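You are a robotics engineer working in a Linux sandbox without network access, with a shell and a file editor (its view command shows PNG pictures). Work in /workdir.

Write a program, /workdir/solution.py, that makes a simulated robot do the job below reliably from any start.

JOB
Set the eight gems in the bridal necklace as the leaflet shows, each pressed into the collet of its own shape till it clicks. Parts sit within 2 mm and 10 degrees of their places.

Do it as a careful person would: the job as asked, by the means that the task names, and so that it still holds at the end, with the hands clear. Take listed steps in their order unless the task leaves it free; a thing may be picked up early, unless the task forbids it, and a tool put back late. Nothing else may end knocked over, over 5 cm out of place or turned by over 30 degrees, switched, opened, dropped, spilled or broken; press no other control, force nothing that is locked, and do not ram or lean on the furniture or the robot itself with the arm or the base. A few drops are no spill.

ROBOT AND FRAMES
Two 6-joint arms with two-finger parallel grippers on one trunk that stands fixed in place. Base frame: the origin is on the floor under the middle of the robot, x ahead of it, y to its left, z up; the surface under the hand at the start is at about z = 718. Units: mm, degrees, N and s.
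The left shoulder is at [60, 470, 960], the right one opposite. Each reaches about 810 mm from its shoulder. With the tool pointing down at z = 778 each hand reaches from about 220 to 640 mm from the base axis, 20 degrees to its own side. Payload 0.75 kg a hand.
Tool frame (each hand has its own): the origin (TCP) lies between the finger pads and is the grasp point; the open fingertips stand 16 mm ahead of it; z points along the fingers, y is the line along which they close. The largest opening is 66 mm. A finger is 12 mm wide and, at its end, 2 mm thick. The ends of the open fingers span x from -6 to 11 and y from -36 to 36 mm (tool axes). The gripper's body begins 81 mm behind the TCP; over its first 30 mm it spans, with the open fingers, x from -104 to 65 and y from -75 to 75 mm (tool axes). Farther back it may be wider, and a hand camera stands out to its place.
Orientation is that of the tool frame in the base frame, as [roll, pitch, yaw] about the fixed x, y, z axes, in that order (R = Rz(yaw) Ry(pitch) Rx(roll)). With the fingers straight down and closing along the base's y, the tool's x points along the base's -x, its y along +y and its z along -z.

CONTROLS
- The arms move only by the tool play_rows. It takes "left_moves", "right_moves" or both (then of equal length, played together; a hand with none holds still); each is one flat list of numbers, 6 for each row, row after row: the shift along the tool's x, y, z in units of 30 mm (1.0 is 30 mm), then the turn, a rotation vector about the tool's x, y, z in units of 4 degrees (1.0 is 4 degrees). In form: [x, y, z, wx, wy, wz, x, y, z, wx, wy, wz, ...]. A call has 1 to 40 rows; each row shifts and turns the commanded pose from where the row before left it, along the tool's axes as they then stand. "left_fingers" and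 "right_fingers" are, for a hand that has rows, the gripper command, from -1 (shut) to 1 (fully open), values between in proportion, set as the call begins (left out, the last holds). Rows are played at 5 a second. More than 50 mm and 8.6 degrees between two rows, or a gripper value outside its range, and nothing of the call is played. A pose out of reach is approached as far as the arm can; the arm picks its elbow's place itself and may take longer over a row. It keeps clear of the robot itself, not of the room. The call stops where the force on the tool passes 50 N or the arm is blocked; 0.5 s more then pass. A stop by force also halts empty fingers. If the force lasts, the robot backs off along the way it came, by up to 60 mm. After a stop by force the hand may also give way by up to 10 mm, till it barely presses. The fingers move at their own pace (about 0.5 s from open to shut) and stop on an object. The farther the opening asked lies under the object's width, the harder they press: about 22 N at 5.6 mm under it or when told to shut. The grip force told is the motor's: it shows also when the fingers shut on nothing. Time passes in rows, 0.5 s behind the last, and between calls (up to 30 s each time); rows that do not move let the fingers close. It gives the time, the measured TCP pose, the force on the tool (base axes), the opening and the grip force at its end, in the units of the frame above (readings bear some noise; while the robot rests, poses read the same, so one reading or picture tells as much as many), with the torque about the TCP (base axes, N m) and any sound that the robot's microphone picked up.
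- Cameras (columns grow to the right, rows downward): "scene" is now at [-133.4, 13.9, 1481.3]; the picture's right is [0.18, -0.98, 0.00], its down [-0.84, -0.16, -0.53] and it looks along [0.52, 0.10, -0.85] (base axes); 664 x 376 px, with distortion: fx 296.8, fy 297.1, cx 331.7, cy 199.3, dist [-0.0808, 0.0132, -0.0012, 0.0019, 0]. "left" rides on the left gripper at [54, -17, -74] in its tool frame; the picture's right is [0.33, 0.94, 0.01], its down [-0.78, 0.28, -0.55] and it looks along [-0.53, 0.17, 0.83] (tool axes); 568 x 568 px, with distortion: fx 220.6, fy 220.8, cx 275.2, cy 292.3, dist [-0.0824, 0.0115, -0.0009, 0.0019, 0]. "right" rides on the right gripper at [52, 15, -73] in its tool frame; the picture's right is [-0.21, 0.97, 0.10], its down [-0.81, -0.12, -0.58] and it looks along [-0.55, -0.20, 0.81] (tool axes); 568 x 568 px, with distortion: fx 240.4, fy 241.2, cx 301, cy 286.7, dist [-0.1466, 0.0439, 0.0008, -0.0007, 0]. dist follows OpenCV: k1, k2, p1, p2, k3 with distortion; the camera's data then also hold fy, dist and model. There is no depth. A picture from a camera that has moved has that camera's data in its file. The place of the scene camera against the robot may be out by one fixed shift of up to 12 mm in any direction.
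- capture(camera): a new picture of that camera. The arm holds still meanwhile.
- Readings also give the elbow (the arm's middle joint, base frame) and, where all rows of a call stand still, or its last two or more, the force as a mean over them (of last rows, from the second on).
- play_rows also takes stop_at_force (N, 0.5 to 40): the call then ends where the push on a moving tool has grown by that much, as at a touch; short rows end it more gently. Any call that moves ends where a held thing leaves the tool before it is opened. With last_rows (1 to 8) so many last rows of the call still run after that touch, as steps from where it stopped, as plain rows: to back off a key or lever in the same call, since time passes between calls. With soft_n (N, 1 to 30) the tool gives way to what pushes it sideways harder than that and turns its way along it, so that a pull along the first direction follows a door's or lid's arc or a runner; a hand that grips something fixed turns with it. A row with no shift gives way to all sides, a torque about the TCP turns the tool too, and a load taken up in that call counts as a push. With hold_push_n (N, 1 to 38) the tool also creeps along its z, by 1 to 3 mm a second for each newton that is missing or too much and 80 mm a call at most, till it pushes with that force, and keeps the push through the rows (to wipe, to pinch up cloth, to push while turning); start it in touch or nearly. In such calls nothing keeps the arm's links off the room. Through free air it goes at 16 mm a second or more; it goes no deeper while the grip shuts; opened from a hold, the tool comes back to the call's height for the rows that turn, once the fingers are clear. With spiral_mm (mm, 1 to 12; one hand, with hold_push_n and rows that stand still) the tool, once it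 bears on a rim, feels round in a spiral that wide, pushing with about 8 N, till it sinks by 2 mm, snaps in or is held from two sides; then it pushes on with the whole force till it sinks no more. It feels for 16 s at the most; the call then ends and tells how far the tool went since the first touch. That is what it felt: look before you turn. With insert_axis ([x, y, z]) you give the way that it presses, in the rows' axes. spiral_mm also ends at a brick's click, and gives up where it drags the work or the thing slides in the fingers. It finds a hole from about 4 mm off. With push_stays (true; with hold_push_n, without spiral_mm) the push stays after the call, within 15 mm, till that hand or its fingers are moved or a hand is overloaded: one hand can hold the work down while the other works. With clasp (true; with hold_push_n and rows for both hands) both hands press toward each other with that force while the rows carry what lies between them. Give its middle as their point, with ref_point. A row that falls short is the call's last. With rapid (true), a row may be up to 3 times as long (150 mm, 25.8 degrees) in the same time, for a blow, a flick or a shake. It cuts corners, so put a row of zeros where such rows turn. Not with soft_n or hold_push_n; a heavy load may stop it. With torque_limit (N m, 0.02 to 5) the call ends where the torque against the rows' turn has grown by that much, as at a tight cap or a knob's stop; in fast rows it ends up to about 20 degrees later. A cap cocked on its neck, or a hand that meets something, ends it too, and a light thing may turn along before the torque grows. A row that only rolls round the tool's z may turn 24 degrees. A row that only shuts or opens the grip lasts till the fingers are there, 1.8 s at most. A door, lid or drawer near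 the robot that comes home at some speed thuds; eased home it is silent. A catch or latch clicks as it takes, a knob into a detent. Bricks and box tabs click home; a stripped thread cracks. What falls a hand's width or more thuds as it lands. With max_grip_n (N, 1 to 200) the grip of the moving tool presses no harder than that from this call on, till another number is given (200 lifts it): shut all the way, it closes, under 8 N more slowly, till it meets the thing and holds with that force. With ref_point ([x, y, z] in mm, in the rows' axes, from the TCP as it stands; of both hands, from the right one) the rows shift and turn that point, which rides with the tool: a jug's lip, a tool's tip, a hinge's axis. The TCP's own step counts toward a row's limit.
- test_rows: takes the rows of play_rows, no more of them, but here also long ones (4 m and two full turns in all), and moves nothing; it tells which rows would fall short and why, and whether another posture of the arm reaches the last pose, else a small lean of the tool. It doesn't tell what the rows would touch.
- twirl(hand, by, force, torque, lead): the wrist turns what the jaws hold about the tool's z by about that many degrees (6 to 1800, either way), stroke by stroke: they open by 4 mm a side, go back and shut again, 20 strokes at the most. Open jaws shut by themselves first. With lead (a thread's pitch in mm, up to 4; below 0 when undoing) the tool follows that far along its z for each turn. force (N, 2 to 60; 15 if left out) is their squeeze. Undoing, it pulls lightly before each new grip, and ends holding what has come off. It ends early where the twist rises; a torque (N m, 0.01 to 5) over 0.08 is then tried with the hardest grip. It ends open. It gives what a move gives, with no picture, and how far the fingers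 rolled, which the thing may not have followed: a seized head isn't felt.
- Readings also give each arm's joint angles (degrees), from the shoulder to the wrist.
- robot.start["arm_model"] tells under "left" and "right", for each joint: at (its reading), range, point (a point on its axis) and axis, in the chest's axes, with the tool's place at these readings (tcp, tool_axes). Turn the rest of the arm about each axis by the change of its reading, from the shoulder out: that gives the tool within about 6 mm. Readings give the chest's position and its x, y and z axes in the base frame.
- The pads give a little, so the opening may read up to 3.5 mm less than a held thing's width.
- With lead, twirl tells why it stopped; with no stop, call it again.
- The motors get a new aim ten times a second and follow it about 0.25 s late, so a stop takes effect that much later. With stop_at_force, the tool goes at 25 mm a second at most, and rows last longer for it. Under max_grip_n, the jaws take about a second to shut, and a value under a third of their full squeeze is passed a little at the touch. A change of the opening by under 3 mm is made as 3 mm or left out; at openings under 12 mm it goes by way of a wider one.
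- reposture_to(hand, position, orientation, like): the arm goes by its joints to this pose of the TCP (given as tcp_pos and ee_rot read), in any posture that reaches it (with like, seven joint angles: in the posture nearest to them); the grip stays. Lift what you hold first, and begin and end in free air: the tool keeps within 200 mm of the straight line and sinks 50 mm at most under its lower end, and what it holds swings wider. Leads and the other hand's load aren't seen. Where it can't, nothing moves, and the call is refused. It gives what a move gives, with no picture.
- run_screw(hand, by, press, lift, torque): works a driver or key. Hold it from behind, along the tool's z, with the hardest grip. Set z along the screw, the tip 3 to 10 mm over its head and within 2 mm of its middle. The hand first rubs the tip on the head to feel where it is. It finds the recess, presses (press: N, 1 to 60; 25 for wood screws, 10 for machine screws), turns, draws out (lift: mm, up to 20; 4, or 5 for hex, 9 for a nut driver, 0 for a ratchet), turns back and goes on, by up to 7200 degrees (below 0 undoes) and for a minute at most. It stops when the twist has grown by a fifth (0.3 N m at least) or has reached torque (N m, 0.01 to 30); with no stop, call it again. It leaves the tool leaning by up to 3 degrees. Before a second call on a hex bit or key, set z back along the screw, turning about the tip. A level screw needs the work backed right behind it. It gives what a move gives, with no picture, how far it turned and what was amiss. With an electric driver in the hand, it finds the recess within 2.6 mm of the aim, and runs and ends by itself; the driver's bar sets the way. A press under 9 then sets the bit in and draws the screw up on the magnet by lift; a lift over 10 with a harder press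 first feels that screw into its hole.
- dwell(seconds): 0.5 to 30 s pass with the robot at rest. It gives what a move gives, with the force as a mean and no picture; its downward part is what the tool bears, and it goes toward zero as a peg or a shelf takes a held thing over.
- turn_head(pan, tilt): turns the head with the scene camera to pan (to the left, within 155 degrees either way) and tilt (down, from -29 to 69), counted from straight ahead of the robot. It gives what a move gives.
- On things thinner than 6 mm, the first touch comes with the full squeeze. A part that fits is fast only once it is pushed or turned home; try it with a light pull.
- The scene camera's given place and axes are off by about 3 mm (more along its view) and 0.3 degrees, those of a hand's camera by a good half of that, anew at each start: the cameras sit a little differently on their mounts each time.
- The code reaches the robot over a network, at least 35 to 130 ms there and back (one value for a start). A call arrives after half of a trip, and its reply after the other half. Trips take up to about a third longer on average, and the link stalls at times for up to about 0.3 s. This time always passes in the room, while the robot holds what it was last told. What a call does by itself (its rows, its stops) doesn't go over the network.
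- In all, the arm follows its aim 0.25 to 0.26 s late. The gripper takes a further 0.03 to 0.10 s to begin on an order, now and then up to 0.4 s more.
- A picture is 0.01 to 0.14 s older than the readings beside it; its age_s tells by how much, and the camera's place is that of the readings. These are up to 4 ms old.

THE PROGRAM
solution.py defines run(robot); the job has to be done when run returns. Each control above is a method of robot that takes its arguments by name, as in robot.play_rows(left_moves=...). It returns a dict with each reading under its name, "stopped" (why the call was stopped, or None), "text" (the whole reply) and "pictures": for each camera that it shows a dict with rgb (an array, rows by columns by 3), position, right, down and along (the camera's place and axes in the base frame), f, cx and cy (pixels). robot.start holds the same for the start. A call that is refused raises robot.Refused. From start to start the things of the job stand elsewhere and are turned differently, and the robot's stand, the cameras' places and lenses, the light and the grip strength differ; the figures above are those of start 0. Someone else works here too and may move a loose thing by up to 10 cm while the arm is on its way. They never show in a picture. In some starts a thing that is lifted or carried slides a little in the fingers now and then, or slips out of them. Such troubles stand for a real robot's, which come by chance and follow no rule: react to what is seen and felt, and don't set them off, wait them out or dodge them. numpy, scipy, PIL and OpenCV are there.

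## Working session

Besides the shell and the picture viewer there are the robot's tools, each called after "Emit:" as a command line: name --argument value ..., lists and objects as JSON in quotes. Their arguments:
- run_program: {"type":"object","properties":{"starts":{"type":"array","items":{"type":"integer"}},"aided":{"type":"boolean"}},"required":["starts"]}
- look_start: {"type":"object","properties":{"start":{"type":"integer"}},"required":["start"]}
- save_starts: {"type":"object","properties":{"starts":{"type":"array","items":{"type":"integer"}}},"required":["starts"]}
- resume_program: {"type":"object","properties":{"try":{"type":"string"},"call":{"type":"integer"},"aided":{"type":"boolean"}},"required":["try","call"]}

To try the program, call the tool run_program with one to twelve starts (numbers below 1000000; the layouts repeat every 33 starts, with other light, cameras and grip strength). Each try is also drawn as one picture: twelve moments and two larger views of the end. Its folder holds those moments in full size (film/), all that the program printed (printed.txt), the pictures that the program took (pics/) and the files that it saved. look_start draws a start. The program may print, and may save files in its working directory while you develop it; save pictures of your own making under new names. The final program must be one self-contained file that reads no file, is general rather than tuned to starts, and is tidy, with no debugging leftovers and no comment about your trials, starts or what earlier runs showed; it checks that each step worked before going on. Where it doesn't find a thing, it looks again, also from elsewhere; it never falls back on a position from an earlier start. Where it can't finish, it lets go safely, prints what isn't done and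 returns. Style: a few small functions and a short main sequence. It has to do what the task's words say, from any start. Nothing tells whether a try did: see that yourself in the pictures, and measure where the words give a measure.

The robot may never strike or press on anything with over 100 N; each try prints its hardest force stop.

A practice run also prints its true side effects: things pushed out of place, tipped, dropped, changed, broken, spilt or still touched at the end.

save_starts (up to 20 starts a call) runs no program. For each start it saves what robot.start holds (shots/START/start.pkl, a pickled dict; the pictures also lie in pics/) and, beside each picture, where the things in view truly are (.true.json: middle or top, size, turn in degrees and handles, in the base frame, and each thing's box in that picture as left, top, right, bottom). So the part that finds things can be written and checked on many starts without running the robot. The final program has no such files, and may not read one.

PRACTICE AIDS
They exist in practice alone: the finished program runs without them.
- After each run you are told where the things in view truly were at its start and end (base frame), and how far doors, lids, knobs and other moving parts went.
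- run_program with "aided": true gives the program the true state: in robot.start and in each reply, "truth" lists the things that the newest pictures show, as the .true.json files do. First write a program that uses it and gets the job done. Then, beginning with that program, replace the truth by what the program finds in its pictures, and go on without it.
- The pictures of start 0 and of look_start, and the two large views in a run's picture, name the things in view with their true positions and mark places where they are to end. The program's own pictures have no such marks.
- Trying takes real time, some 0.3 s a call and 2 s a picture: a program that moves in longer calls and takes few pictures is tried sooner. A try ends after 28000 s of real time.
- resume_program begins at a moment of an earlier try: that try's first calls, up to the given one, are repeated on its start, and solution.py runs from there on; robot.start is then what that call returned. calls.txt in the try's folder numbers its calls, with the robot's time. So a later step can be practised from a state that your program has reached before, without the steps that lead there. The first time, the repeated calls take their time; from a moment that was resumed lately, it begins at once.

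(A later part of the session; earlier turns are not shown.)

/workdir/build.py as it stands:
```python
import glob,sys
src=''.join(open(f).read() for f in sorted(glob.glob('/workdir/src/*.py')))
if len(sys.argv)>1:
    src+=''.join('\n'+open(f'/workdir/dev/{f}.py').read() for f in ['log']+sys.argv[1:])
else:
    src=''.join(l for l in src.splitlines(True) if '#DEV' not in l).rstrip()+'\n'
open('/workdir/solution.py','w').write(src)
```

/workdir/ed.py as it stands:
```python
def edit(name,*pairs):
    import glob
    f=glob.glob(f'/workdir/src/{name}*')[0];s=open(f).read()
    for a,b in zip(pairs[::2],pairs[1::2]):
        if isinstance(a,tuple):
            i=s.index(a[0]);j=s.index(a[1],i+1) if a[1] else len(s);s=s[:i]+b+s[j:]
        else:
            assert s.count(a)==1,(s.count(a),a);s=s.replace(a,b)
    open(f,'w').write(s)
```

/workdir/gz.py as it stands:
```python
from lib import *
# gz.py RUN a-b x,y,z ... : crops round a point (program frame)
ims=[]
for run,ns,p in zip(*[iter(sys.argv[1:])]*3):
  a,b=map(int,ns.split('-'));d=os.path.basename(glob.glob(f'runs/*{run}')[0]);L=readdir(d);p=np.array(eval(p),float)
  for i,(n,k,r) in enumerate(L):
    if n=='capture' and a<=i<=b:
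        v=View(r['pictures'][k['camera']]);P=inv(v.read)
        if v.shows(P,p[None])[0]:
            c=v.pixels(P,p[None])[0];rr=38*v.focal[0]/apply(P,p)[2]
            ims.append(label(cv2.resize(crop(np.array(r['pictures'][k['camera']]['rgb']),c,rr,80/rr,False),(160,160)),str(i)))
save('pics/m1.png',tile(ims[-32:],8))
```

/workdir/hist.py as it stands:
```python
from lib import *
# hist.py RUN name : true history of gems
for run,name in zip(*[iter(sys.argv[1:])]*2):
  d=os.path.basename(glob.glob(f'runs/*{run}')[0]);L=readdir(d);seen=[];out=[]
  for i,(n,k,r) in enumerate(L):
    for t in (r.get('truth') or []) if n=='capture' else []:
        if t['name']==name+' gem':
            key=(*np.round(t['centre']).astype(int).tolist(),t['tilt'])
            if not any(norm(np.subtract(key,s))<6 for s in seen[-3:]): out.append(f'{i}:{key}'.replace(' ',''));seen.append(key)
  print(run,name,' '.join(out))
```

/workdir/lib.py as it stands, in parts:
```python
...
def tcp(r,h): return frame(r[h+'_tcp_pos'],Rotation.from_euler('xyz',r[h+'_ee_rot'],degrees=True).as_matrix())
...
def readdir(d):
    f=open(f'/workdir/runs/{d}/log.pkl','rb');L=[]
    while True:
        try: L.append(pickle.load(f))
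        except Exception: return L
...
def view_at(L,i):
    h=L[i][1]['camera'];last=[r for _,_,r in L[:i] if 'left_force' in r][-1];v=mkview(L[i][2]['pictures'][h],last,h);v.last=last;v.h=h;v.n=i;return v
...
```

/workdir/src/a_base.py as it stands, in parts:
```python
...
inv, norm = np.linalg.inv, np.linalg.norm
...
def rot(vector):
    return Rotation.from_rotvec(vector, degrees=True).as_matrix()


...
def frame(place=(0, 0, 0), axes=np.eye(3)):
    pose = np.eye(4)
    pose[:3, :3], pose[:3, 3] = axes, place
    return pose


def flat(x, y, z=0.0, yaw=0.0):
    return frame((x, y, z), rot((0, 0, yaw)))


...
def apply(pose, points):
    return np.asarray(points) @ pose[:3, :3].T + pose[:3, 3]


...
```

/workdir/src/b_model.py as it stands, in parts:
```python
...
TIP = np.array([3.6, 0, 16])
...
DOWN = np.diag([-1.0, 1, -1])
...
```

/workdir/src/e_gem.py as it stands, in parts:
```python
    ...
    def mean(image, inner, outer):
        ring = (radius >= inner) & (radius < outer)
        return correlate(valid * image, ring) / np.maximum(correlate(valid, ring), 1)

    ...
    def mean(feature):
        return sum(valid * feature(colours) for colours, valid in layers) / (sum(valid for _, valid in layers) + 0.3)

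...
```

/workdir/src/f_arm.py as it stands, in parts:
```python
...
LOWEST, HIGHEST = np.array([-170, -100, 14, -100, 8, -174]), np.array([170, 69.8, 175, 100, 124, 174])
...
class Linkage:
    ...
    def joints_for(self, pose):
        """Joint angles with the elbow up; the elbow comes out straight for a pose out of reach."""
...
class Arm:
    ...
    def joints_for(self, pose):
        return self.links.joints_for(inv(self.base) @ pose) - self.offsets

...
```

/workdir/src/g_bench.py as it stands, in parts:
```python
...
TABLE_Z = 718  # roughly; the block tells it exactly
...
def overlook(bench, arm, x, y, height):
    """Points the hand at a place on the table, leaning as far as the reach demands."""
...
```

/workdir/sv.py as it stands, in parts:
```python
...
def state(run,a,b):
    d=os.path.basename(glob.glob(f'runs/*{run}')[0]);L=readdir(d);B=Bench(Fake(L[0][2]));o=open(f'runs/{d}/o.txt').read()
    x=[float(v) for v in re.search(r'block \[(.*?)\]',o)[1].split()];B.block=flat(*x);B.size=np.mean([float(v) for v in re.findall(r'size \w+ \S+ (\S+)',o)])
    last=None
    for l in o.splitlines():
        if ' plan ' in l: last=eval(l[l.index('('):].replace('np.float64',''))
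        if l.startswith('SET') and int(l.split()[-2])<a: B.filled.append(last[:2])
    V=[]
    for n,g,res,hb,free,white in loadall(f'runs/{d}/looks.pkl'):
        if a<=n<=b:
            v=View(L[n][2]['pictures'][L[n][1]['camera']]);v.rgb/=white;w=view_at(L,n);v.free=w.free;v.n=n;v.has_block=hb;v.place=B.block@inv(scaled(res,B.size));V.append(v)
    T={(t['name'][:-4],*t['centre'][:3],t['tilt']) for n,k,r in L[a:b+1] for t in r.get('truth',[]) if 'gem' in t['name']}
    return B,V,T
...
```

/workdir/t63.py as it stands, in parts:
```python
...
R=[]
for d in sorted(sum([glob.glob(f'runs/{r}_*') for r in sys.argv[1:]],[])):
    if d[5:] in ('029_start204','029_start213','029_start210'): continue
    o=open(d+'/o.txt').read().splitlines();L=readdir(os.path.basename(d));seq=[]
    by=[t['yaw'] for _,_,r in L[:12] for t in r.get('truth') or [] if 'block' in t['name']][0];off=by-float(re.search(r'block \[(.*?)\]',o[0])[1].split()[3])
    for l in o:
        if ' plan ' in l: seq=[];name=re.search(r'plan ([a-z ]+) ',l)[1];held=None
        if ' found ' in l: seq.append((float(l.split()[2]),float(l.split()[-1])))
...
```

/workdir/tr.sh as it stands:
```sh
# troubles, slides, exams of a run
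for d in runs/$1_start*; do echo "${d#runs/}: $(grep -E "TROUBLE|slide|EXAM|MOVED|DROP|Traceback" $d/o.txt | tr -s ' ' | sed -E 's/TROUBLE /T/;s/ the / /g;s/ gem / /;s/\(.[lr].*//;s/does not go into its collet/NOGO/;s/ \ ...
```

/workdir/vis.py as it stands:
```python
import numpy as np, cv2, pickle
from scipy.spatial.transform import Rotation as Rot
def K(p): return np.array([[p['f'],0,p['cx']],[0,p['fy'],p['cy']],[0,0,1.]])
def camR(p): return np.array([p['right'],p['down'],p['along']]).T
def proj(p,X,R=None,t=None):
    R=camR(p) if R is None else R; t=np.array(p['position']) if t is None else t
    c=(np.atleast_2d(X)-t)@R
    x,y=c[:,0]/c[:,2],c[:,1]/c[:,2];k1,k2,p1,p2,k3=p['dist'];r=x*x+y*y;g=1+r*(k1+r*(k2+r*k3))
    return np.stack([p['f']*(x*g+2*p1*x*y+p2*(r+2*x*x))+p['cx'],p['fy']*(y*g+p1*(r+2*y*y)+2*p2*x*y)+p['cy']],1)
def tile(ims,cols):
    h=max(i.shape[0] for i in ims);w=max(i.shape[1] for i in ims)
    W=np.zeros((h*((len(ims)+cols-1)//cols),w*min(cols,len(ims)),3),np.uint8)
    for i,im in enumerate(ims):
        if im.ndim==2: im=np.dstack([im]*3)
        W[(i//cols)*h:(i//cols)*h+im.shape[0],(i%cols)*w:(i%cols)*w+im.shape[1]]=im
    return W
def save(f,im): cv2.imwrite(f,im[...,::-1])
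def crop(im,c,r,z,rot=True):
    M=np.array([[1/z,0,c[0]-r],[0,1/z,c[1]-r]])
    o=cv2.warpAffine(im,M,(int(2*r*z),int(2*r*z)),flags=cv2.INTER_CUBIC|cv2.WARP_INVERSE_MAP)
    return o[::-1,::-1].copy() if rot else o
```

View /workdir/pics/m1.png

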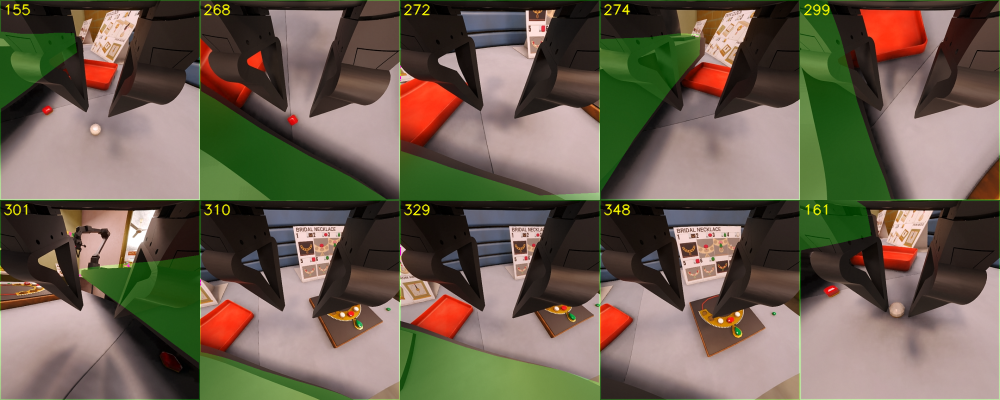

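```bash
cd /workdir && export OMP_NUM_THREADS=1; cat > e.py <<'E'
from ed import edit
edit('g_','def overlook(bench, arm, x, y, height):','def overlook(bench, arm, x, y, height, yaw=0):',
 '''        pose = frame((x, y, TABLE_Z + height) - back * out, rot(across * min(back / 3, 30)) @ DOWN)
''','''        axes = rot(across * min(back / 3, 30)) @ rot((0, 0, yaw)) @ DOWN
        pose = frame((x, y, TABLE_Z + height) - back * out, axes)
''',
 'WORK_AREA = flat(450, 0, TABLE_Z)\n','''WORK_AREA = flat(450, 0, TABLE_Z)
# The rounds of a search for gems: how far ahead of and beside the block the hands pass,
# how far they turn to look back under the robot's stand, and how sure a find has to be.
SEARCHES = [(0, 160, 0, 0.3), (-45, 230, 0, 0.1), (-10, 190, 120, 0.1), (45, 80, 0, 0.02)]
''',
 'for shift, aside, least in ((0, 160, 0.3), (-45, 230, 0.1), (45, 80, 0.02)):','for shift, aside, turn, least in SEARCHES:',
 'sign * aside), 210)','sign * aside), 210, -sign * turn)')
E
python e.py; cat > t65.py <<'E'
from sv import *
B,V,T=state('031_start215',40,41);B.make_way=lambda a:None
for arm,sign in zip(B.arms,(1,-1)):
  for shift,aside,turn,_ in SEARCHES:
    J=[];arm.move=lambda a,p,gap:J.append(arm.joints_for(p))
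    for bx,by,ahead in itertools.product((350,450,590),(-160,0,130),(50,140,-50,-150)):
        overlook(B,arm,bx+ahead+shift,by+sign*aside,210,-sign*turn)
    J=np.array(J);print(arm.side,turn,np.minimum(J-LOWEST,HIGHEST-J).min(0).round(),round(min(map(arm.room_to_stand,J))))
E
python t65.py; python build.py none
```

```text
left 0 [ 97.  26.  38. 100.  38. 101.] 153
left 0 [ 93.  25.  27. 100.  38.  97.] 157
left 120 [ 96.  25.  35. 100.  38.  67.] 157
left 0 [ 99.  25.  37. 100.  38. 103.] 150
right 0 [ 98.  25.  36. 100.  38. 102.] 155
right 0 [ 94.  28.  24. 100.  38.  98.] 155
right 120 [ 98.  26.  31. 100.  39.  64.] 155
right 0 [100.  25.  36. 100.  39. 104.] 149
```

Emit:
run_program --starts '[7013,3017,6010]' --aided true

```text
start 7013: the program ran to its end; ended at 719 s after 384 calls; force stops 0; side effects: none; picture: runs/033_start7013/film.png
truly, at the start (base frame, mm): oval gem middle [320.0, 179.0, 719.0], turned -119.0 degrees; drop gem middle [436.0, -329.0, 719.0], turned 4.0 degrees; round gem middle [306.0, 270.0, 719.0], turned 159.0 degrees; round gem middle [197.0, 163.0, 719.0], turned -126.0 degrees; square gem middle [399.0, -296.0, 719.0], turned -97.0 degrees; square gem middle [189.0, 292.0, 719.0], turned 152.0 degrees; small round gem middle [594.0, -132.0, 719.0], turned 119.0 degrees; small round gem middle [491.0, -211.0, 719.0], turned -152.0 degrees; necklace setting block middle [423.0, 25.0, 729.0], turned -57.0 degrees; scrap tray middle [243.0, 492.0, 728.0], turned -100.0 degrees; leaflet middle [755.0, 131.0, 836.0], turned -56.0 degrees
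truly, at the end (base frame, mm): oval gem middle [409.0, 11.0, 747.0], turned 122.0 degrees; drop gem middle [372.0, -13.0, 747.0], turned -59.0 degrees; round gem middle [396.0, 48.0, 747.0], turned 34.0 degrees; round gem middle [437.0, -16.0, 747.0], turned 34.0 degrees; square gem middle [471.0, -26.0, 747.0], turned 32.0 degrees; square gem middle [401.0, 82.0, 747.0], turned -147.0 degrees; small round gem middle [418.0, 109.0, 747.0], turned 1.0 degrees; small round gem middle [503.0, -22.0, 747.0], turned -87.0 degrees; scrap tray middle [243.0, 492.0, 728.0], turned -100.0 degrees
All eight gems are set.

start 3017: the program ran to its end; ended at 655 s after 357 calls; force stops 0; side effects: none; picture: runs/033_start3017/film.png
truly, at the start (base frame, mm): drop gem middle [596.0, 38.0, 719.0], turned -160.0 degrees; round gem middle [606.0, -163.0, 719.0], turned -76.0 degrees; square gem middle [413.0, -220.0, 719.0], turned -158.0 degrees; square gem middle [376.0, 190.0, 719.0], turned 131.0 degrees; small round gem middle [570.0, -238.0, 719.0], turned 76.0 degrees; small round gem middle [475.0, 191.0, 719.0], turned 64.0 degrees; necklace setting block middle [451.0, -39.0, 729.0], turned -85.0 degrees; leaflet middle [770.0, -117.0, 844.0], turned -82.0 degrees
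truly, at the end (base frame, mm): oval gem middle [420.0, -45.0, 748.0], turned 95.0 degrees; drop gem middle [373.0, -49.0, 748.0], turned -85.0 degrees; round gem middle [414.0, -67.0, 752.0], turned 150.0 degrees; round gem middle [434.0, -85.0, 748.0], turned -174.0 degrees; square gem middle [413.0, -220.0, 719.0], turned -158.0 degrees; square gem middle [376.0, 190.0, 719.0], turned 131.0 degrees; small round gem middle [475.0, 191.0, 719.0], turned 64.0 degrees; scrap tray middle [436.0, 472.0, 725.0], turned -65.0 degrees; stained dial middle [322.0, 715.0, 751.0], turned -51.0 degrees; onyx clock case middle [317.0, 711.0, 745.0], turned -51.0 degrees
Stopped: no round gem is to be seen. Not set: round, square, square, small round, small round

start 6010: the program ran to its end; ended at 721 s after 381 calls; force stops 0; side effects: none; picture: runs/033_start6010/film.png
truly, at the start (base frame, mm): oval gem middle [294.0, 245.0, 729.0], turned 151.0 degrees; drop gem middle [443.0, 213.0, 729.0], turned -98.0 degrees; round gem middle [562.0, 256.0, 729.0], turned 32.0 degrees; round gem middle [631.0, 46.0, 729.0], turned 107.0 degrees; square gem middle [498.0, -225.0, 729.0], turned -47.0 degrees; square gem middle [575.0, 179.0, 729.0], turned 31.0 degrees; small round gem middle [530.0, -141.0, 729.0], turned 88.0 degrees; necklace setting block middle [451.0, 64.0, 739.0], turned -81.0 degrees; scrap tray middle [449.0, 525.0, 737.0], turned -121.0 degrees
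truly, at the end (base frame, mm): oval gem middle [439.0, 55.0, 757.0], turned 101.0 degrees; drop gem middle [395.0, 47.0, 757.0], turned -81.0 degrees; round gem middle [442.0, 95.0, 757.0], turned 130.0 degrees; round gem middle [455.0, 19.0, 757.0], turned 71.0 degrees; square gem middle [482.0, -4.0, 757.0], turned 97.0 degrees; square gem middle [460.0, 125.0, 757.0], turned -172.0 degrees; small round gem middle [514.0, -13.0, 757.0], turned -177.0 degrees; scrap tray middle [449.0, 525.0, 737.0], turned -121.0 degrees; necklace setting block middle [469.0, 60.0, 739.0], turned -80.0 degrees
All eight gems are set.
```

```bash
cd /workdir && export OMP_NUM_THREADS=1; ./tr.sh 033 | cut -c1-900; python hist.py 033_start7013 square | cut -c1-400; python t60.py 033; grep MAP runs/033_start7013/o.txt | tail -n 5 | cut -c1-120
```

```text
033_start3017:  slide 17.8 4.1 ;EXAM 92 drop 0 0.98;T142 drop NOGO;EXAM 148 drop 0 0.83;T220 round NOGO;EXAM 226 round 0 0.95;T277 right arm stopped: stopped in row 29 (right hand): held;EXAM 284 round 90 0.13;T284 round is not what lies there;
033_start6010:  slide 13.0 7.0 ; BLOCK MOVED 169 [435.66 47.56 729.85] -81;EXAM 169 round 0 0.95; BLOCK MOVED 173 [455.66 58. 729.85] -82;T311 small round is not where it was;EXAM 318 small round 0 0.14;T318 small round is not what lies there; BLOCK MOVED 320 [463.62 60.2 729.85] -79; slide 18.2 7.7 ;EXAM 351 small round 0 0.96;
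033_start7013: T234 a pose is too near robot's stand;T239 left arm stopped: it fell short;T240 left arm stopped: it fell short;T243 left arm stopped: it fell short;T246 left arm stopped: it fell short;T249 left arm stopped: it fell short;T252 left arm stopped: it fell short;EXAM 258 square 0 0.92;
033_start7013 square 3:(399,-296,719,0) 3:(189,292,719,0) 212:(460,-30,768,1) 215:(467,-25,758,0) 218:(466,-24,748,1) 234:(189,292,719,0) 273:(390,87,766,1) 275:(398,84,759,0) 279:(467,-26,747,0) 279:(398,83,748,1)
033_start6010 sm right 15 28 down 298 [-1.0, 0.0, -2.0] end [-8.0] -0.9 0.70 0.0 ['0', 'False']
9 0 [0.82 3.16]
  MAP 46 [('sm', 0, 593, -131), ('sm', 0, 490, -209), ('ov', 0, 321, 178), ('dr', 0, 435, -326), ('ro', 0, 308, 268), ('
  MAP 64 [('sm', 0, 490, -209), ('sm', 0, 593, -131), ('sq', 0, 399, -294), ('ro', 0, 307, 268), ('ov', 0, 321, 178), ('
```

```bash
cd /workdir && export OMP_NUM_THREADS=1; python hist.py 033_start3017 round | sed -E 's/.*(.{110})$/\1/'; grep "  gem round" runs/033_start3017/o.txt | tail -n 5 | tr -s ' '; grep -E "MOVED|look 1(6[0-9]|7[0-3]) |down 15|^block" runs/033_start6010/o.txt | tr -s ' ' | cut -c1-72; python - <<'E'
from lib import *
L=readdir('033_start7013')
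for i in range(233,254):
    n,k,r=L[i]
    if n=='play_rows' and 'left_moves' in k: print(i,len(k['left_moves'])//6,np.round(r['left_tcp_pos']),np.round(r['left_ee_rot']),(re.findall('.*out of reach.*',r['text']) or [''])[0][:(230 if i<241 else 40)])
L=readdir('033_start3017');print(L[277][2]['stopped'],L[277][2]['right_tcp_pos'],len(L[277][1]['right_moves'])//6)
E
python gz.py 033_start3017 278-305 414,-67,755
```

```text
-163,719,0) 267:(428,-8,769,1) 269:(426,-5,758,0) 269:(434,-86,748,0) 274:(427,-3,749,0) 279:(414,-67,752,119)
 gem round 0 [605. -54. 714.] [1.19 1.52 0.89 3. ]
 gem round 0 [ 603. -159. 714.] [0.98 1.19 0.91 3. ]
 gem round 0 [721. -12. 714.] [0.04 0.43 0.31 2. ]
 gem round 0 [721. -12. 714.] [0.04 0.43 0.31 2. ]
 gem round 90 [724. -63. 714.] [0.04 0.25 0.37 1. ]
block [447.86 62.43 729.85 -80.55] 0.9631000917013496 4 [ 1.06 -0.51 2.7
 look 165 left pearls 0.07 ag 0.00 False [0. 0. 0.] [-0. -0. 0.]
 look 167 left pearls 0.00 ag 0.00 False [0. 0. 0.] [-0. -0. -0.]
 BLOCK MOVED 169 [435.66 47.56 729.85] -81
 look 169 left pearls 0.39 ag 0.74 True [ 0.2 -0.1 4.6] [ 0.1 0.2 -0. ]
 look 171 left pearls 0.26 ag 0.80 True [-2.4 -4.7 -1.1] [ 0.1 -0.2 0.1]
 BLOCK MOVED 173 [455.66 58. 729.85] -82
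 look 173 left pearls 0.30 ag 0.68 True [ 2.2 3.7 -2.9] [-0.5 -0.3 -0.1]
 BLOCK MOVED 320 [463.62 60.2 729.85] -79
233 12 [226. 280. 782.] [-178.  -37.  148.] 
235 10 [242. 292. 790.] [-180.    0. -179.] 
237 17 [228. 292. 790.] [-180.    6.  -89.] 
239 38 [226. 293. 790.] [178.   6. -94.] left hand out of reach, approached as far as the arm can: row 3 (row 3: the arm would meet the robot's body; short by 3.0 mm and 6.0 degrees)
240 16 [226. 294. 789.] [ 178.    5. -102.] left hand out of reach, approached as far as the arm can: row 3 (row 3: the arm would meet the robot's body; short by 1.0 mm and 4.0 degrees)
241 15 [242. 290. 791.] [-179.    1. -179.] 
243 11 [229. 293. 790.] [-179.   -0. -127.] left hand out of reach, approached as fa
244 10 [241. 291. 791.] [-179.    0. -179.] 
246 12 [234. 290. 791.] [ 178.   11. -130.] left hand out of reach, approached as fa
247 10 [242. 289. 789.] [-179.    0. -179.] 
249 12 [229. 292. 790.] [-179.   -0. -130.] left hand out of reach, approached as fa
250 10 [241. 290. 790.] [-179.    0. -179.] 
252 12 [234. 291. 791.] [ 178.   11. -128.] left hand out of reach, approached as fa
253 10 [242. 288. 788.] [-180.    0. -179.] 
None [403.4, -80.0, 801.5] 3
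```

View /workdir/pics/m1.png

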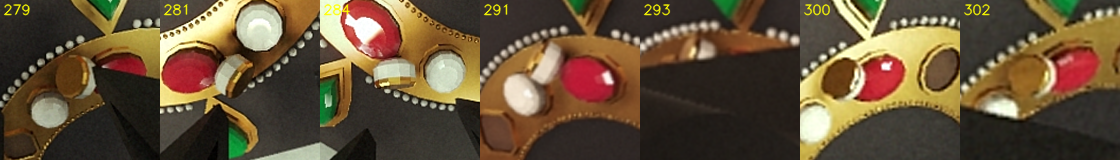

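```bash
cd /workdir && export OMP_NUM_THREADS=1; grep -B14 "TROUBLE 277" runs/033_start3017/o.txt | grep -E "down|held|grip" | cut -c1-90; cat > t66.py <<'E'
from lib import *
R=[]
for d in sorted(sum([glob.glob(f'runs/{r}_*') for r in sys.argv[1:]],[])):
    if d[5:] in ('029_start204','029_start213','029_start210'): continue
    o=open(d+'/o.txt').read();L=readdir(os.path.basename(d));size=np.mean([float(v) for v in re.findall(r'size \w+ \S+ (\S+)',o)])
    z0=[t['centre'][2] for _,_,r in L for t in r.get('truth') or [] if t['name']=='oval gem'][-1]
    for l in o.splitlines():
        if ' plan ' in l: name=re.search(r'plan ([a-z ]+) ',l)[1];place=eval(l[l.index('('):].replace('np.float64',''));lean=re.search(r'(left|right) \S+ (\S+)',l)[2]
        if '  down ' in l and ' 27.6 ' in l:
            i=int(l.split()[1]);v=[float(x) for x in re.search(r'\[(.*?)\]',l)[1].split()]
            P=tcp(view_at(L,i).last,L[i][1]['camera']);p=apply(P,TIP)[:2];g=[t for t in L[i][2]['truth'] if t['name']==name+' gem' and norm(t['centre'][:2]-p)<25]
            b=min([(abs(j-i),j,t) for j,(_,_,r) in enumerate(L) for t in r.get('truth') or [] if 'block' in t['name']])
            if g: 
                off=np.subtract(g[0]['centre'][:2],apply(flat(*b[2]['centre'],b[2]['yaw']),np.array([*place[:2],0])*size)[:2]);R.append((v[2],g[0]['centre'][2]-z0,g[0]['tilt']))
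            if v[2]>2.4: print(d[5:8]+d[14:],i,name[:2],lean,v,g and (round(norm(off),1) if b[0]<5 else '?',g[0]['centre'][2]-z0,g[0]['tilt']))
R=np.array(R);ok=(R[:,1]<=2)&(R[:,2]<4);print(len(R),ok.sum(),np.percentile(R[ok,0],[5,50,90,97,100]))
E
python t66.py 029 030 031 033 | sed 's/np.float64//g'
```

```text
    grip -0.9 32.5
    held 264 1.00 [-1.41 -0.25] 0.2 [-0.11 -0.36 20.41]
   down 274 ro r 27.6 [-0.4  0.3  4.2] 0 False
TROUBLE 277 the right arm stopped: stopped in row 29 (right hand): the held thing left the
029206 242 sq 34 [-0.5, -0.2, 2.7] ((1.5), 3.0, 0)
029208 255 sq 34 [0.4, 1.0, 5.8] ((0.8), 1.0, 0)
029208 285 sq -21 [2.5, 0.5, 4.8] ((2.3), 4.0, 2)
029208 323 sm 34 [-0.1, 1.0, 2.7] ((0.6), 1.0, 1)
029211 59 ov 28 [-0.5, 0.2, 2.7] ((0.7), 1.0, 0)
029211 229 sq 28 [-0.5, 0.3, 2.5] ((0.3), 1.0, 0)
029211 328 sm 34 [-2.1, 1.1, 3.4] ((2.2), 3.0, 1)
029211 339 sm 34 [-1.7, -0.1, 3.5] ((1.7), 3.0, 1)
029211 345 sm 34 [-2.1, 1.4, 3.3] ((2.2), 3.0, 1)
029214 61 ov 34 [-0.5, -0.3, 2.7] ((0.6), 1.0, 0)
029214 137 ro 34 [-0.3, 0.0, 3.3] ((0.8), 1.0, 2)
029214 284 sq -28 [0.5, -0.2, 4.9] ((1.2), 3.0, 2)
029214 422 sm 34 [-0.4, -0.5, 2.6] ((1.9), 1.0, 0)
029216 95 dr 10 [1.3, 0.5, 3.1] ((1.8), 2.0, 2)
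029216 102 dr 10 [1.2, 0.4, 2.8] ((1.8), 2.0, 3)
029216 111 dr 10 [0.8, 0.5, 2.7] ((0.8), 2.0, 3)
029216 272 sq -21 [-0.3, 0.4, 2.7] ((1.8), 1.0, 1)
029218 97 dr -7 [-0.9, 2.2, 4.0] ((2.9), 3.0, 0)
029219 174 ro -14 [-0.8, 0.4, 3.6] ((0.7), 1.0, 0)
029219 185 ro -14 [2.9, 0.8, 5.1] ((3.9), 4.0, 2)
029219 197 ro -14 [-0.6, 0.4, 3.1] ((0.7), 1.0, 1)
030204 351 sm 20 [-0.6, -2.7, 4.1] ((3.5), 3.0, 0)
030210 137 ro 0 [-0.3, -0.1, 4.1] ((1.0), 0.0, 0)
030210 179 ro -21 [2.4, 1.1, 4.7] ((4.3), 3.0, 1)
030210 188 ro -21 [3.8, 0.2, 4.8] ((5.1), 3.0, 1)
030210 198 ro -21 [3.2, 1.3, 4.7] ((4.3), 3.0, 1)
030213 161 ro 28 [-0.2, 0.5, 3.6] ((0.5), 3.0, 0)
030220 168 ro 20 [-1.0, 0.6, 4.5] ((4.3), 3.0, 1)
030220 178 ro 20 [-1.7, 0.7, 4.4] ((3.9), 3.0, 1)
030220 189 ro 20 [-1.1, 0.0, 4.3] ((4.3), 3.0, 1)
030222 88 dr 0 [-1.2, -1.3, 4.2] ((3.1), 3.0, 0)
030222 97 dr 0 [-1.6, -1.1, 4.2] ((3.1), 3.0, 1)
030222 105 dr 0 [2.1, 0.2, 3.2] ((1.4), 3.0, 4)
030222 138 dr 10 [-0.9, -1.0, 3.2] ((0.6), 3.0, 2)
030222 144 dr 10 [-0.9, -0.8, 2.9] ((0.6), 3.0, 3)
030222 248 sq 28 [-0.4, -0.1, 4.3] ((0.8), 1.0, 1)
030223 66 ov 10 [0.3, -0.3, 2.6] ((1.0), 3.0, 1)
030223 244 sq 0 [1.5, 2.4, 3.8] ((2.3), 4.0, 1)
030223 300 sq 10 [0.7, -0.2, 3.1] ((1.1), 2.0, 1)
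030224 113 dr 20 [-1.0, 0.4, 3.3] ((1.7), 2.0, 1)
030224 122 dr 20 [-1.1, 0.4, 3.2] ((0.5), 2.0, 1)
030224 132 dr 20 [-1.3, 0.4, 3.1] ((1.0), 2.0, 2)
030224 303 sq -7 [0.3, 0.3, 2.8] ((0.9), 1.0, 0)
030224 456 sm 34 [-1.5, -0.1, 4.0] ((2.0), 4.0, 0)
031205 351 sm 28 [-0.5, -0.6, 2.8] ((1.4), 1.0, 0)
031212 117 dr 28 [-0.2, 0.4, 2.5] ((0.9), 1.0, 0)
031212 152 ro 34 [0.5, 1.6, 6.7] ((0.7), 1.0, 0)
031212 159 ro 34 [0.4, 1.7, 6.9] ((0.7), 1.0, 0)
031212 165 ro 34 [0.2, 1.7, 7.0] ((0.5), 1.0, 0)
031212 203 ro 0 [0.1, 0.3, 3.5] ((0.5), 1.0, 1)
031215 205 ro 34 [-3.2, 4.2, 7.9] ((6.2), 3.0, 1)
031215 215 ro 34 [0.3, 0.3, 5.9] ((1.6), 1.0, 1)
031215 339 sq 38 [-0.3, -0.3, 3.3] ((0.2), 1.0, 1)
031225 126 dr 20 [0.3, 0.4, 2.7] ((1.7), 2.0, 0)
031225 349 sm 0 [1.0, -0.0, 2.5] ((2.0), 1.0, 0)
031226 272 sq 10 [-1.5, -0.3, 3.8] ((2.5), 3.0, 3)
031228 287 sm 0 [0.6, 0.4, 4.1] ((0.3), 1.0, 2)
031228 380 sm 10 [0.9, -0.2, 3.6] ((1.2), 1.0, 0)
031228 390 sm 10 [0.8, -0.2, 3.6] ((0.6), 1.0, 0)
0333017 115 dr 28 [-1.2, 3.1, 5.4] ((3.3), 4.0, 1)
0333017 125 dr 28 [-1.4, 1.0, 5.2] ((1.6), 4.0, 1)
0333017 132 dr 28 [-1.1, 1.2, 5.4] ((2.6), 4.0, 1)
0333017 199 ro 34 [-0.2, 0.8, 3.9] ((0.5), 1.0, 1)
0333017 205 ro 34 [-0.2, 0.9, 3.9] ((0.6), 1.0, 1)
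0333017 211 ro 34 [-0.1, 0.9, 3.9] ((0.5), 1.0, 1)
0333017 274 ro 20 [-0.4, 0.3, 4.2] ((0.7), 1.0, 0)
279 248 [1.04 2.   2.8  4.1  7.  ]
```

```bash
cd /workdir; ls; wc -l src/*; cat src/i_work*
```

```text
an1.py
an2.py
ba0.py
ba1.py
ba2.py
br.sh
build.py
bz.py
carve.py
closeups.py
ctx.sh
cu.py
dev
dg.sh
dv.py
e.py
ed.py
endv.py
ex.py
ex2.py
exams.pkl
exs.py
fin.py
fz.py
gemposes.pkl
gz.py
hd.py
hist.py
jl.py
kin.py
lay.py
lay2.py
laydist.pkl
leaf.py
lib.py
mont.py
o1.txt
o2.txt
old
pa.py
par.pkl
pics
poses0.pkl
pv.py
r2.py
rect0.py
rp.py
runs
sh.py
shots
solution.py
src
start0
startblock.pkl
sv.py
sz.py
t1.py
t10.py
t11.py
t12.py
t13.py
t14.py
t15.py
t16.py
t2.py
t20.py
t21.py
t22.py
t23.py
t24.py
t25.py
t26.py
t27.py
t28.py
t29.py
t3.py
t30.py
t31.py
t32.py
t33.py
t34.py
t35.py
t36.py
t37.py
t38.py
t39.py
t4.py
t40.py
t41.py
t42.py
t43.py
t44.py
t45.py
t46.py
t47.py
t48.py
t49.py
t5.py
t50.py
t51.py
t52.py
t53.py
t54.py
t55.py
t56.py
t57.py
t58.py
t59.py
t6.py
t60.py
t61.py
t62.py
t63.py
t64.py
t65.py
t66.py
t7.py
t8.py
t9.py
tab.py
tab.txt
tr.sh
uz.py
velvet.pkl
vis.py
yaws.pkl
  117 src/a_base.py
  105 src/b_model.py
  144 src/c_view.py
  118 src/d_block.py
  119 src/e_gem.py
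  231 src/f_arm.py
  293 src/g_bench.py
  158 src/h_plan.py
  311 src/i_work.py
 1596 total
# ---------------------------------------------------------------- the work

def tip_height(arm):
    return apply(arm.pose(), np.concatenate(finger_corners(arm.reading("finger_gap"))))[:, 2].min()


def hover(bench, arm, pose, gap=None):
    """Rises and goes to the carrying height over a pose; a parked arm comes from above."""
    parked = arm not in bench.busy
    bench.make_way(arm)
    arm.base = arm.usual_base
    here, there = lifted(bench, arm, arm.pose()), lifted(bench, arm, pose)
    arm.move(here, *[raised(there, 30)] * parked, there, gap=gap)


def look_at_necklace(bench, arm):
    view = bench.look(arm)
    if not view.has_block:
        raise Trouble("the necklace is not in view")
    return view


def touch_velvet(bench, arm):
    """Rests the fingertips on the velvet; gives how much farther from the camera they are than it looks."""
    ways = [(bench.on_block(*rest, VELVET_Z, yaw) @ frame(axes=rot((0, lean, 0)) @ DOWN) @ frame(-TIP), abs(lean))
            for rest in RESTS for yaw in range(0, 360, 30) for lean in LEANS]
    pose, _ = min(ways, key=lambda way: strain(bench, arm, way[0], 0, []) + way[1] / 20)
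    hover(bench, arm, raised(pose, 50), gap=0)
    look_at_necklace(bench, arm)
    arm.move(raised(pose, 10))
    arm.touch_down(tip_height(arm) - apply(pose, TIP)[2] - 4)
    camera = look_at_necklace(bench, arm).place[2, 3]
    ratio = (camera - tip_height(arm)) / (camera - apply(pose, TIP)[2])
    note("size", arm.side, round(bench.size, 3), round(bench.size * ratio, 3), arm.reading("force"))  #DEV
    if abs(ratio * bench.size - 1) > 0.14:
        raise Trouble("the fingertips did not come down on the velvet")
    return ratio


def measure_size(bench):
    """Finds the parts' exact size, and how far each camera is from its fingertips, by touch."""
    ratios = [attempt(bench, 6, touch_velvet, arm) for arm in bench.arms]
    if not any(ratios):
        raise Trouble("the size of the parts could not be measured")
    ratios = [ratio or other for ratio, other in zip(ratios, ratios[::-1])]
    factor = np.mean(ratios)
    bench.size *= factor
    for arm, ratio in zip(bench.arms, ratios):
        cameras = [(joints, inv(bench.block) @ pose @ inv(arm.mount)) for joints, pose in arm.sightings]
        arm.mount = frame(apply(arm.mount, TIP) * (factor / ratio - 1)) @ arm.mount
        arm.sightings = [(joints, bench.block @ scaled(camera, factor) @ arm.mount) for joints, camera in cameras]


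def find_again(bench, view, gem, reach, height_doubt):
    """Corrects a loose gem's pose from a picture; a gilt back may be lost in glare or against the gold."""
    if gem.kind.colour == "gold" and bench.is_on_block(gem.pose):
        return
    height_doubt = 0.3 if view.has_block else height_doubt
    agreeing, likeness, pose = see_gem_near(bench, view, gem.kind, gem.pose, reach, height_doubt)
    note("    found", view.n, f"{agreeing:.2f} {likeness:.2f}", pose[:3, 3] - gem.pose[:3, 3], round(wrap(yaw_of(pose) - yaw_of(gem.pose), gem.kind.repeat), 1))  #DEV
    if agreeing + likeness / 2 > 0.6:
        gem.yaws.append(yaw_of(pose))
        yaw = circmean(gem.yaws, gem.kind.repeat) if is_round(gem.kind) else yaw_of(pose)  # its facets hardly show
        turn = wrap(yaw - yaw_of(gem.pose), gem.kind.repeat)
        gem.pose = bench.resting(flat(*pose[:3, 3], yaw_of(gem.pose) + turn))
    elif gem.kind.colour != "gold":
        raise Trouble(f"the {gem.kind.name} gem is not where it was")


def viewpoints(bench, arm, gem):
    """Easy poses over a gem from three sides, each with its cost."""
    for side in (0, 120, 240):
        poses = [(lifted(bench, arm, gem.pose @ grasp_of(bench, gem.kind, side + turn, lean)), abs(lean) / 10)
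                 for turn in (-30, 0, 30) for lean in LEANS]
        yield min(((strain(bench, arm, pose, 40, []) + cost, pose) for pose, cost in poses), key=lambda way: way[0])


def examine(bench, gem):
    """Looks at a gem from three sides, to be sure which one it is and which face it lies on."""
    ways = {arm: list(viewpoints(bench, arm, gem)) for arm in bench.arms}
    arm = min(ways, key=lambda arm: sum(min(cost, 50) for cost, _ in ways[arm]))
    views = []
    for cost, pose in ways[arm]:
        if cost < np.inf:
            hover(bench, arm, pose, 45)
            views.append(bench.look(arm))
    if not views:
        bench.lose(gem, "lies out of reach")
    kinds = [upright(gem.kind), *fallen(upright(gem.kind))]
    agreeing, seen = max((identify(bench, views, kind, gem.pose, 24) for kind in kinds), key=lambda option: option[0])
    rivals = [identify(bench, views, kind, seen.pose, 2)[0] for kind in KINDS if kind.colour == seen.kind.colour]
    note("EXAM", views[-1].n, gem.kind.name, seen.kind.tilt, round(agreeing, 2), np.array(rivals))  #DEV
    if agreeing < max([0.55 if seen.kind.tilt else 0.75, *rivals]) - 0.2:
        bench.lose(gem, "is not what lies there")
    gem.kind, gem.pose = seen.kind, seen.pose


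def approach(bench, gem):
    """Brings an open hand over a gem; gives the arm and where its hold takes the gem."""
    for _ in range(3):
        cost, hold, turn, goal = plan(bench, gem, bench.is_on_necklace(gem.pose))
        if cost == np.inf:
            bench.lose(gem, "lies where no hand can take it")
        note("  plan", gem.kind.name, round(cost, 1), hold.arm.side, hold.grip, hold.lean, turn, goal.place)  #DEV
        gem.pose = before = gem.pose @ flat(0, 0, 0, turn)
        gem.grasp, gem.yaws = grasp_of(bench, gem.kind, hold.grip, hold.lean), []
        hover(bench, hold.arm, gem.pose @ gem.grasp, width_of(bench, gem.kind, gem.grasp) + 10)
        find_again(bench, bench.look(hold.arm), gem, 24, 2)
        if rows_for(before, gem.pose, 10, 10) < 1:
            break
    return hold.arm, goal


def open_and_rise(arm):
    arm.grip(arm.reading("finger_gap") + 8)
    arm.move(raised(arm.pose(), 6), raised(arm.pose(), 18), step=8)


def feel_table(bench, arm, gem):
    """Touches the table with the open fingers beside the gem, to learn the hand's height."""
    arm.settle(raised(gem.pose @ gem.grasp, 10), 2, tries=2)
    arm.touch_down(tip_height(arm) - gem.pose[2, 3])
    error = gem.pose[2, 3] - tip_height(arm)
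    note("    touch", round(error, 1), arm.reading("force"))  #DEV
    if abs(error) > 7:
        raise Trouble("the fingers did not come down beside the gem")
    arm.base = raised(arm.base, error - 0.4)
    find_again(bench, arm.look(), gem, 6, 0.3)


def close_in(bench, arm, gem):
    arm.move(raised(gem.pose @ gem.grasp, 16), step=15)
    find_again(bench, bench.look(arm), gem, 10, 2)


def slide(bench, gem, arm, touch, shift):
    """Draws a gem over the table with the shut fingertips on its top."""
    gem.grasp = touch
    hover(bench, arm, gem.pose @ touch, 40)
    find_again(bench, bench.look(arm), gem, 24, 2)
    close_in(bench, arm, gem)
    arm.grip(0)
    arm.settle(flat(*-2.5 * unit(shift[:2, 3]), 5) @ gem.pose @ touch, (1, 1, 2), tries=3)
    arm.touch_down(5)
    arm.stroke(shift)
    gem.pose = bench.resting(arm.pose() @ inv(touch))
    arm.move(raised(arm.pose(), 6), raised(arm.pose(), 18), step=8)


def pick(bench, arm, gem):
    """Takes the gem that the hand hovers over, and sees how it sits between the fingers."""
    close_in(bench, arm, gem)
    if not bench.is_on_block(gem.pose):
        feel_table(bench, arm, gem)
    arm.settle(gem.pose @ gem.grasp, (1.3, 1.3, 0.8))
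    arm.grip(0)
    gem.presses = 0
    note("    grip", round(arm.reading("finger_gap") - width_of(bench, gem.kind, gem.grasp), 1), arm.reading("finger_force"))  #DEV
    if abs(arm.reading("finger_gap") + 1.3 - width_of(bench, gem.kind, gem.grasp)) > 3:
        open_and_rise(arm)
        bench.lose(gem, "was not between the fingers")
    view = bench.look(arm) if bench.is_on_block(gem.pose) else arm.look()
    guess = bench.in_view(view, gem.pose)
    seen, _ = fit_outline(view, tinted(view, gem.kind, guess), [gem_corners(gem.kind)], guess,
                          (3, 3, 0.1, 0.3, 0.3, 2 if is_round(gem.kind) else 12), (6, 4, 3, 2, 2), 0.25)
    d = inv(gem.pose) @ bench.in_room(view, seen)  #DEV
    note("    held", view.n, f"{_:.2f}", d[:2, 3], rotvec(d).round(1)[2], (inv(arm.pose()) @ bench.in_room(view, seen))[:3, 3])  #DEV
    shot(view, gem.kind, seen, f"h{_:.2f}")  #DEV
    gem.grasp = inv(bench.in_room(view, seen)) @ arm.pose()


def lower(bench, arm, gem, place, top):
    """Lowers the held gem onto a place of the block, past things as high as top; gives where it comes to rest."""
    for height, within in ((top + 9, 2), (top + 4.5, (0.7, 0.7, 1.5))):
        bench.look(arm)
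        arm.settle(bench.on_block(*place[:2], height, place[3]) @ gem.grasp, within)
    arm.sink(height - place[2] + 1.5)
    bench.look(arm)
    if not arm.holds():
        raise Trouble(f"the {gem.kind.name} gem has slipped out")
    d = inv(bench.on_block(*place)) @ arm.pose() @ inv(gem.grasp); y = unit(gem.grasp[:2, 1])  #DEV
    note("   down", arm.robot.n, gem.kind.name[:2], arm.side[0], place[2], np.array([d[:2, 3] @ (y[1], -y[0]), d[:2, 3] @ y, d[2, 3]]).round(1), round(yaw_of(d)), arm.clicked)  #DEV
    return bench.block_place((arm.pose() @ inv(gem.grasp))[:3, 3])


def put_down(bench, arm, gem, place):
    hover(bench, arm, bench.on_block(*place) @ gem.grasp)
    lower(bench, arm, gem, place, VELVET_Z)


def put_in(bench, arm, gem, place):
    """Lowers the held gem into its collet, and again if it is seen to have come down beside it."""
    hover(bench, arm, bench.on_block(*place) @ gem.grasp)
    for _ in range(3):
        *spot, height = lower(bench, arm, gem, place, RIM_Z)
        if height < (LOOSE_Z + RIM_Z) / 2 or arm.clicked:
            return
        if norm(np.subtract(spot, place[:2])) < 0.8:
            break
    raise Trouble(f"the {gem.kind.name} gem does not go into its collet")


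def carry(bench, arm, gem, goal):
    """Leaves the held gem at its goal, or on the velvet if that fails."""
    if goal.purpose == "tip":
        gem.kind, gem.grasp = tipped(gem.kind), tipping(gem.kind) @ gem.grasp
    try:
        (put_in if goal.purpose == "set" else put_down)(bench, arm, gem, goal.place)
    except Trouble:
        if arm.holds():
            places = [(*rest, VELVET_Z, yaw) for rest in RESTS for yaw in range(0, 360, 15)]
            costs = [strain(bench, arm, bench.on_block(*place) @ gem.grasp, 35, bench.others(gem)) for place in places]
            put_down(bench, arm, gem, places[np.argmin(costs)])
        raise
    finally:
        held = arm.pose() @ inv(gem.grasp)
        gem.pose = bench.resting(held)
        if arm.holds() and held[2, 3] > gem.pose[2, 3] + 5:
            arm.touch_down(held[2, 3] - gem.pose[2, 3])
        open_and_rise(arm)


def seat_under(bench, gem):
    """The open collet of its own shape that a gem lies in, if any."""
    for seat in bench.open_seats(gem.kind) * (not gem.kind.tilt):
        offset = inv(bench.on_block(*seat, LOOSE_Z)) @ gem.pose
        if norm(offset[:3, 3]) < 4 and abs(wrap(yaw_of(offset), gem.kind.repeat)) <= 15:
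            return seat
    return None


def press_home(bench, arm, gem, seat):
    """Presses on the gem's table with the shut fingertips till it clicks."""
    gem.presses += 1
    arm.grip(0)
    bench.look(arm)
    tips = apply(arm.pose(), FINGER[:4])
    lowest = np.average(tips, 0, np.exp(2 * (tips[:, 2].min() - tips[:, 2])))
    top = bench.on_block(*np.add(seat, gem.kind.waist), LOOSE_Z + TOP_Z)[:3, 3]
    arm.settle(raised(frame(top - lowest) @ arm.pose(), 3), (1, 1, 2))
    arm.touch_down(tip_height(arm) - top[2])
    note("    top", round(tip_height(arm) - top[2], 1))  #DEV
    if -5 < tip_height(arm) - top[2] < 2.2:
        arm.press(43)
    if not arm.clicked:
        raise Trouble(f"the {gem.kind.name} gem did not click")


def next_gem(bench, kind):
    """A loose gem of this kind, one on the block before the others."""
    if not any(gem.kind.name == kind.name for gem in bench.loose):
        survey(bench)
    gems = [gem for gem in bench.loose if gem.kind.name == kind.name]
    if not gems:
        raise Missing(f"no {kind.name} gem is to be seen")
    return max(gems, key=lambda gem: bench.is_on_block(gem.pose))


def advance(bench, kind):
    """Takes a gem of this kind a step on: into its collet, or to the velvet for another hold."""
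    gem = next_gem(bench, kind)
    if gem.in_doubt or gem.kind.tilt:
        examine(bench, gem)
    gem.in_doubt = True  # till this step has worked
    way = plan_slide(bench, gem)
    if way:
        return slide(bench, gem, *way)
    arm, goal = approach(bench, gem)
    if (gem.presses > 1 and not arm.clicked) or not seat_under(bench, gem):
        pick(bench, arm, gem)
        carry(bench, arm, gem, goal)
        gem.in_doubt = goal.purpose != "rest"
    seat = seat_under(bench, gem)
    if seat:
        if not arm.clicked:
            press_home(bench, arm, gem, seat)
        bench.loose.remove(gem)
        bench.filled.append(seat)
        bench.sounds.clear()
        note("SET", kind.name, arm.robot.n, arm.reply["time"])  #DEV
    return seat


def attempt(bench, tries, step, subject):
    """Repeats a step till it gives a result; poses where it fails are shunned from then on."""
    for _ in range(tries):
        try:
            result = step(bench, subject)
            if result:
                return result
        except Trouble as trouble:
            note("TROUBLE", bench.arms[0].robot.n, str(trouble)[:150])  #DEV
            for arm in bench.busy:
                arm.mishaps.append(arm.pose())
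    return None


def run(robot):
    robot = Logged(robot)  #DEV
    bench = Bench(robot)
    try:
        find_block(bench)
        measure_size(bench)
        for kind in KINDS:
            for _ in kind.seats:
                if not attempt(bench, 15, advance, kind):
                    raise Trouble(f"a {kind.name} gem could not be set")
        print("All eight gems are set.")
    except (Trouble, Missing, robot.Refused) as trouble:
        print(f"Stopped: {trouble}. Not set:", ", ".join(kind.name for kind in KINDS for _ in bench.open_seats(kind)))
    attempt(bench, 1, Bench.make_way, None)
```

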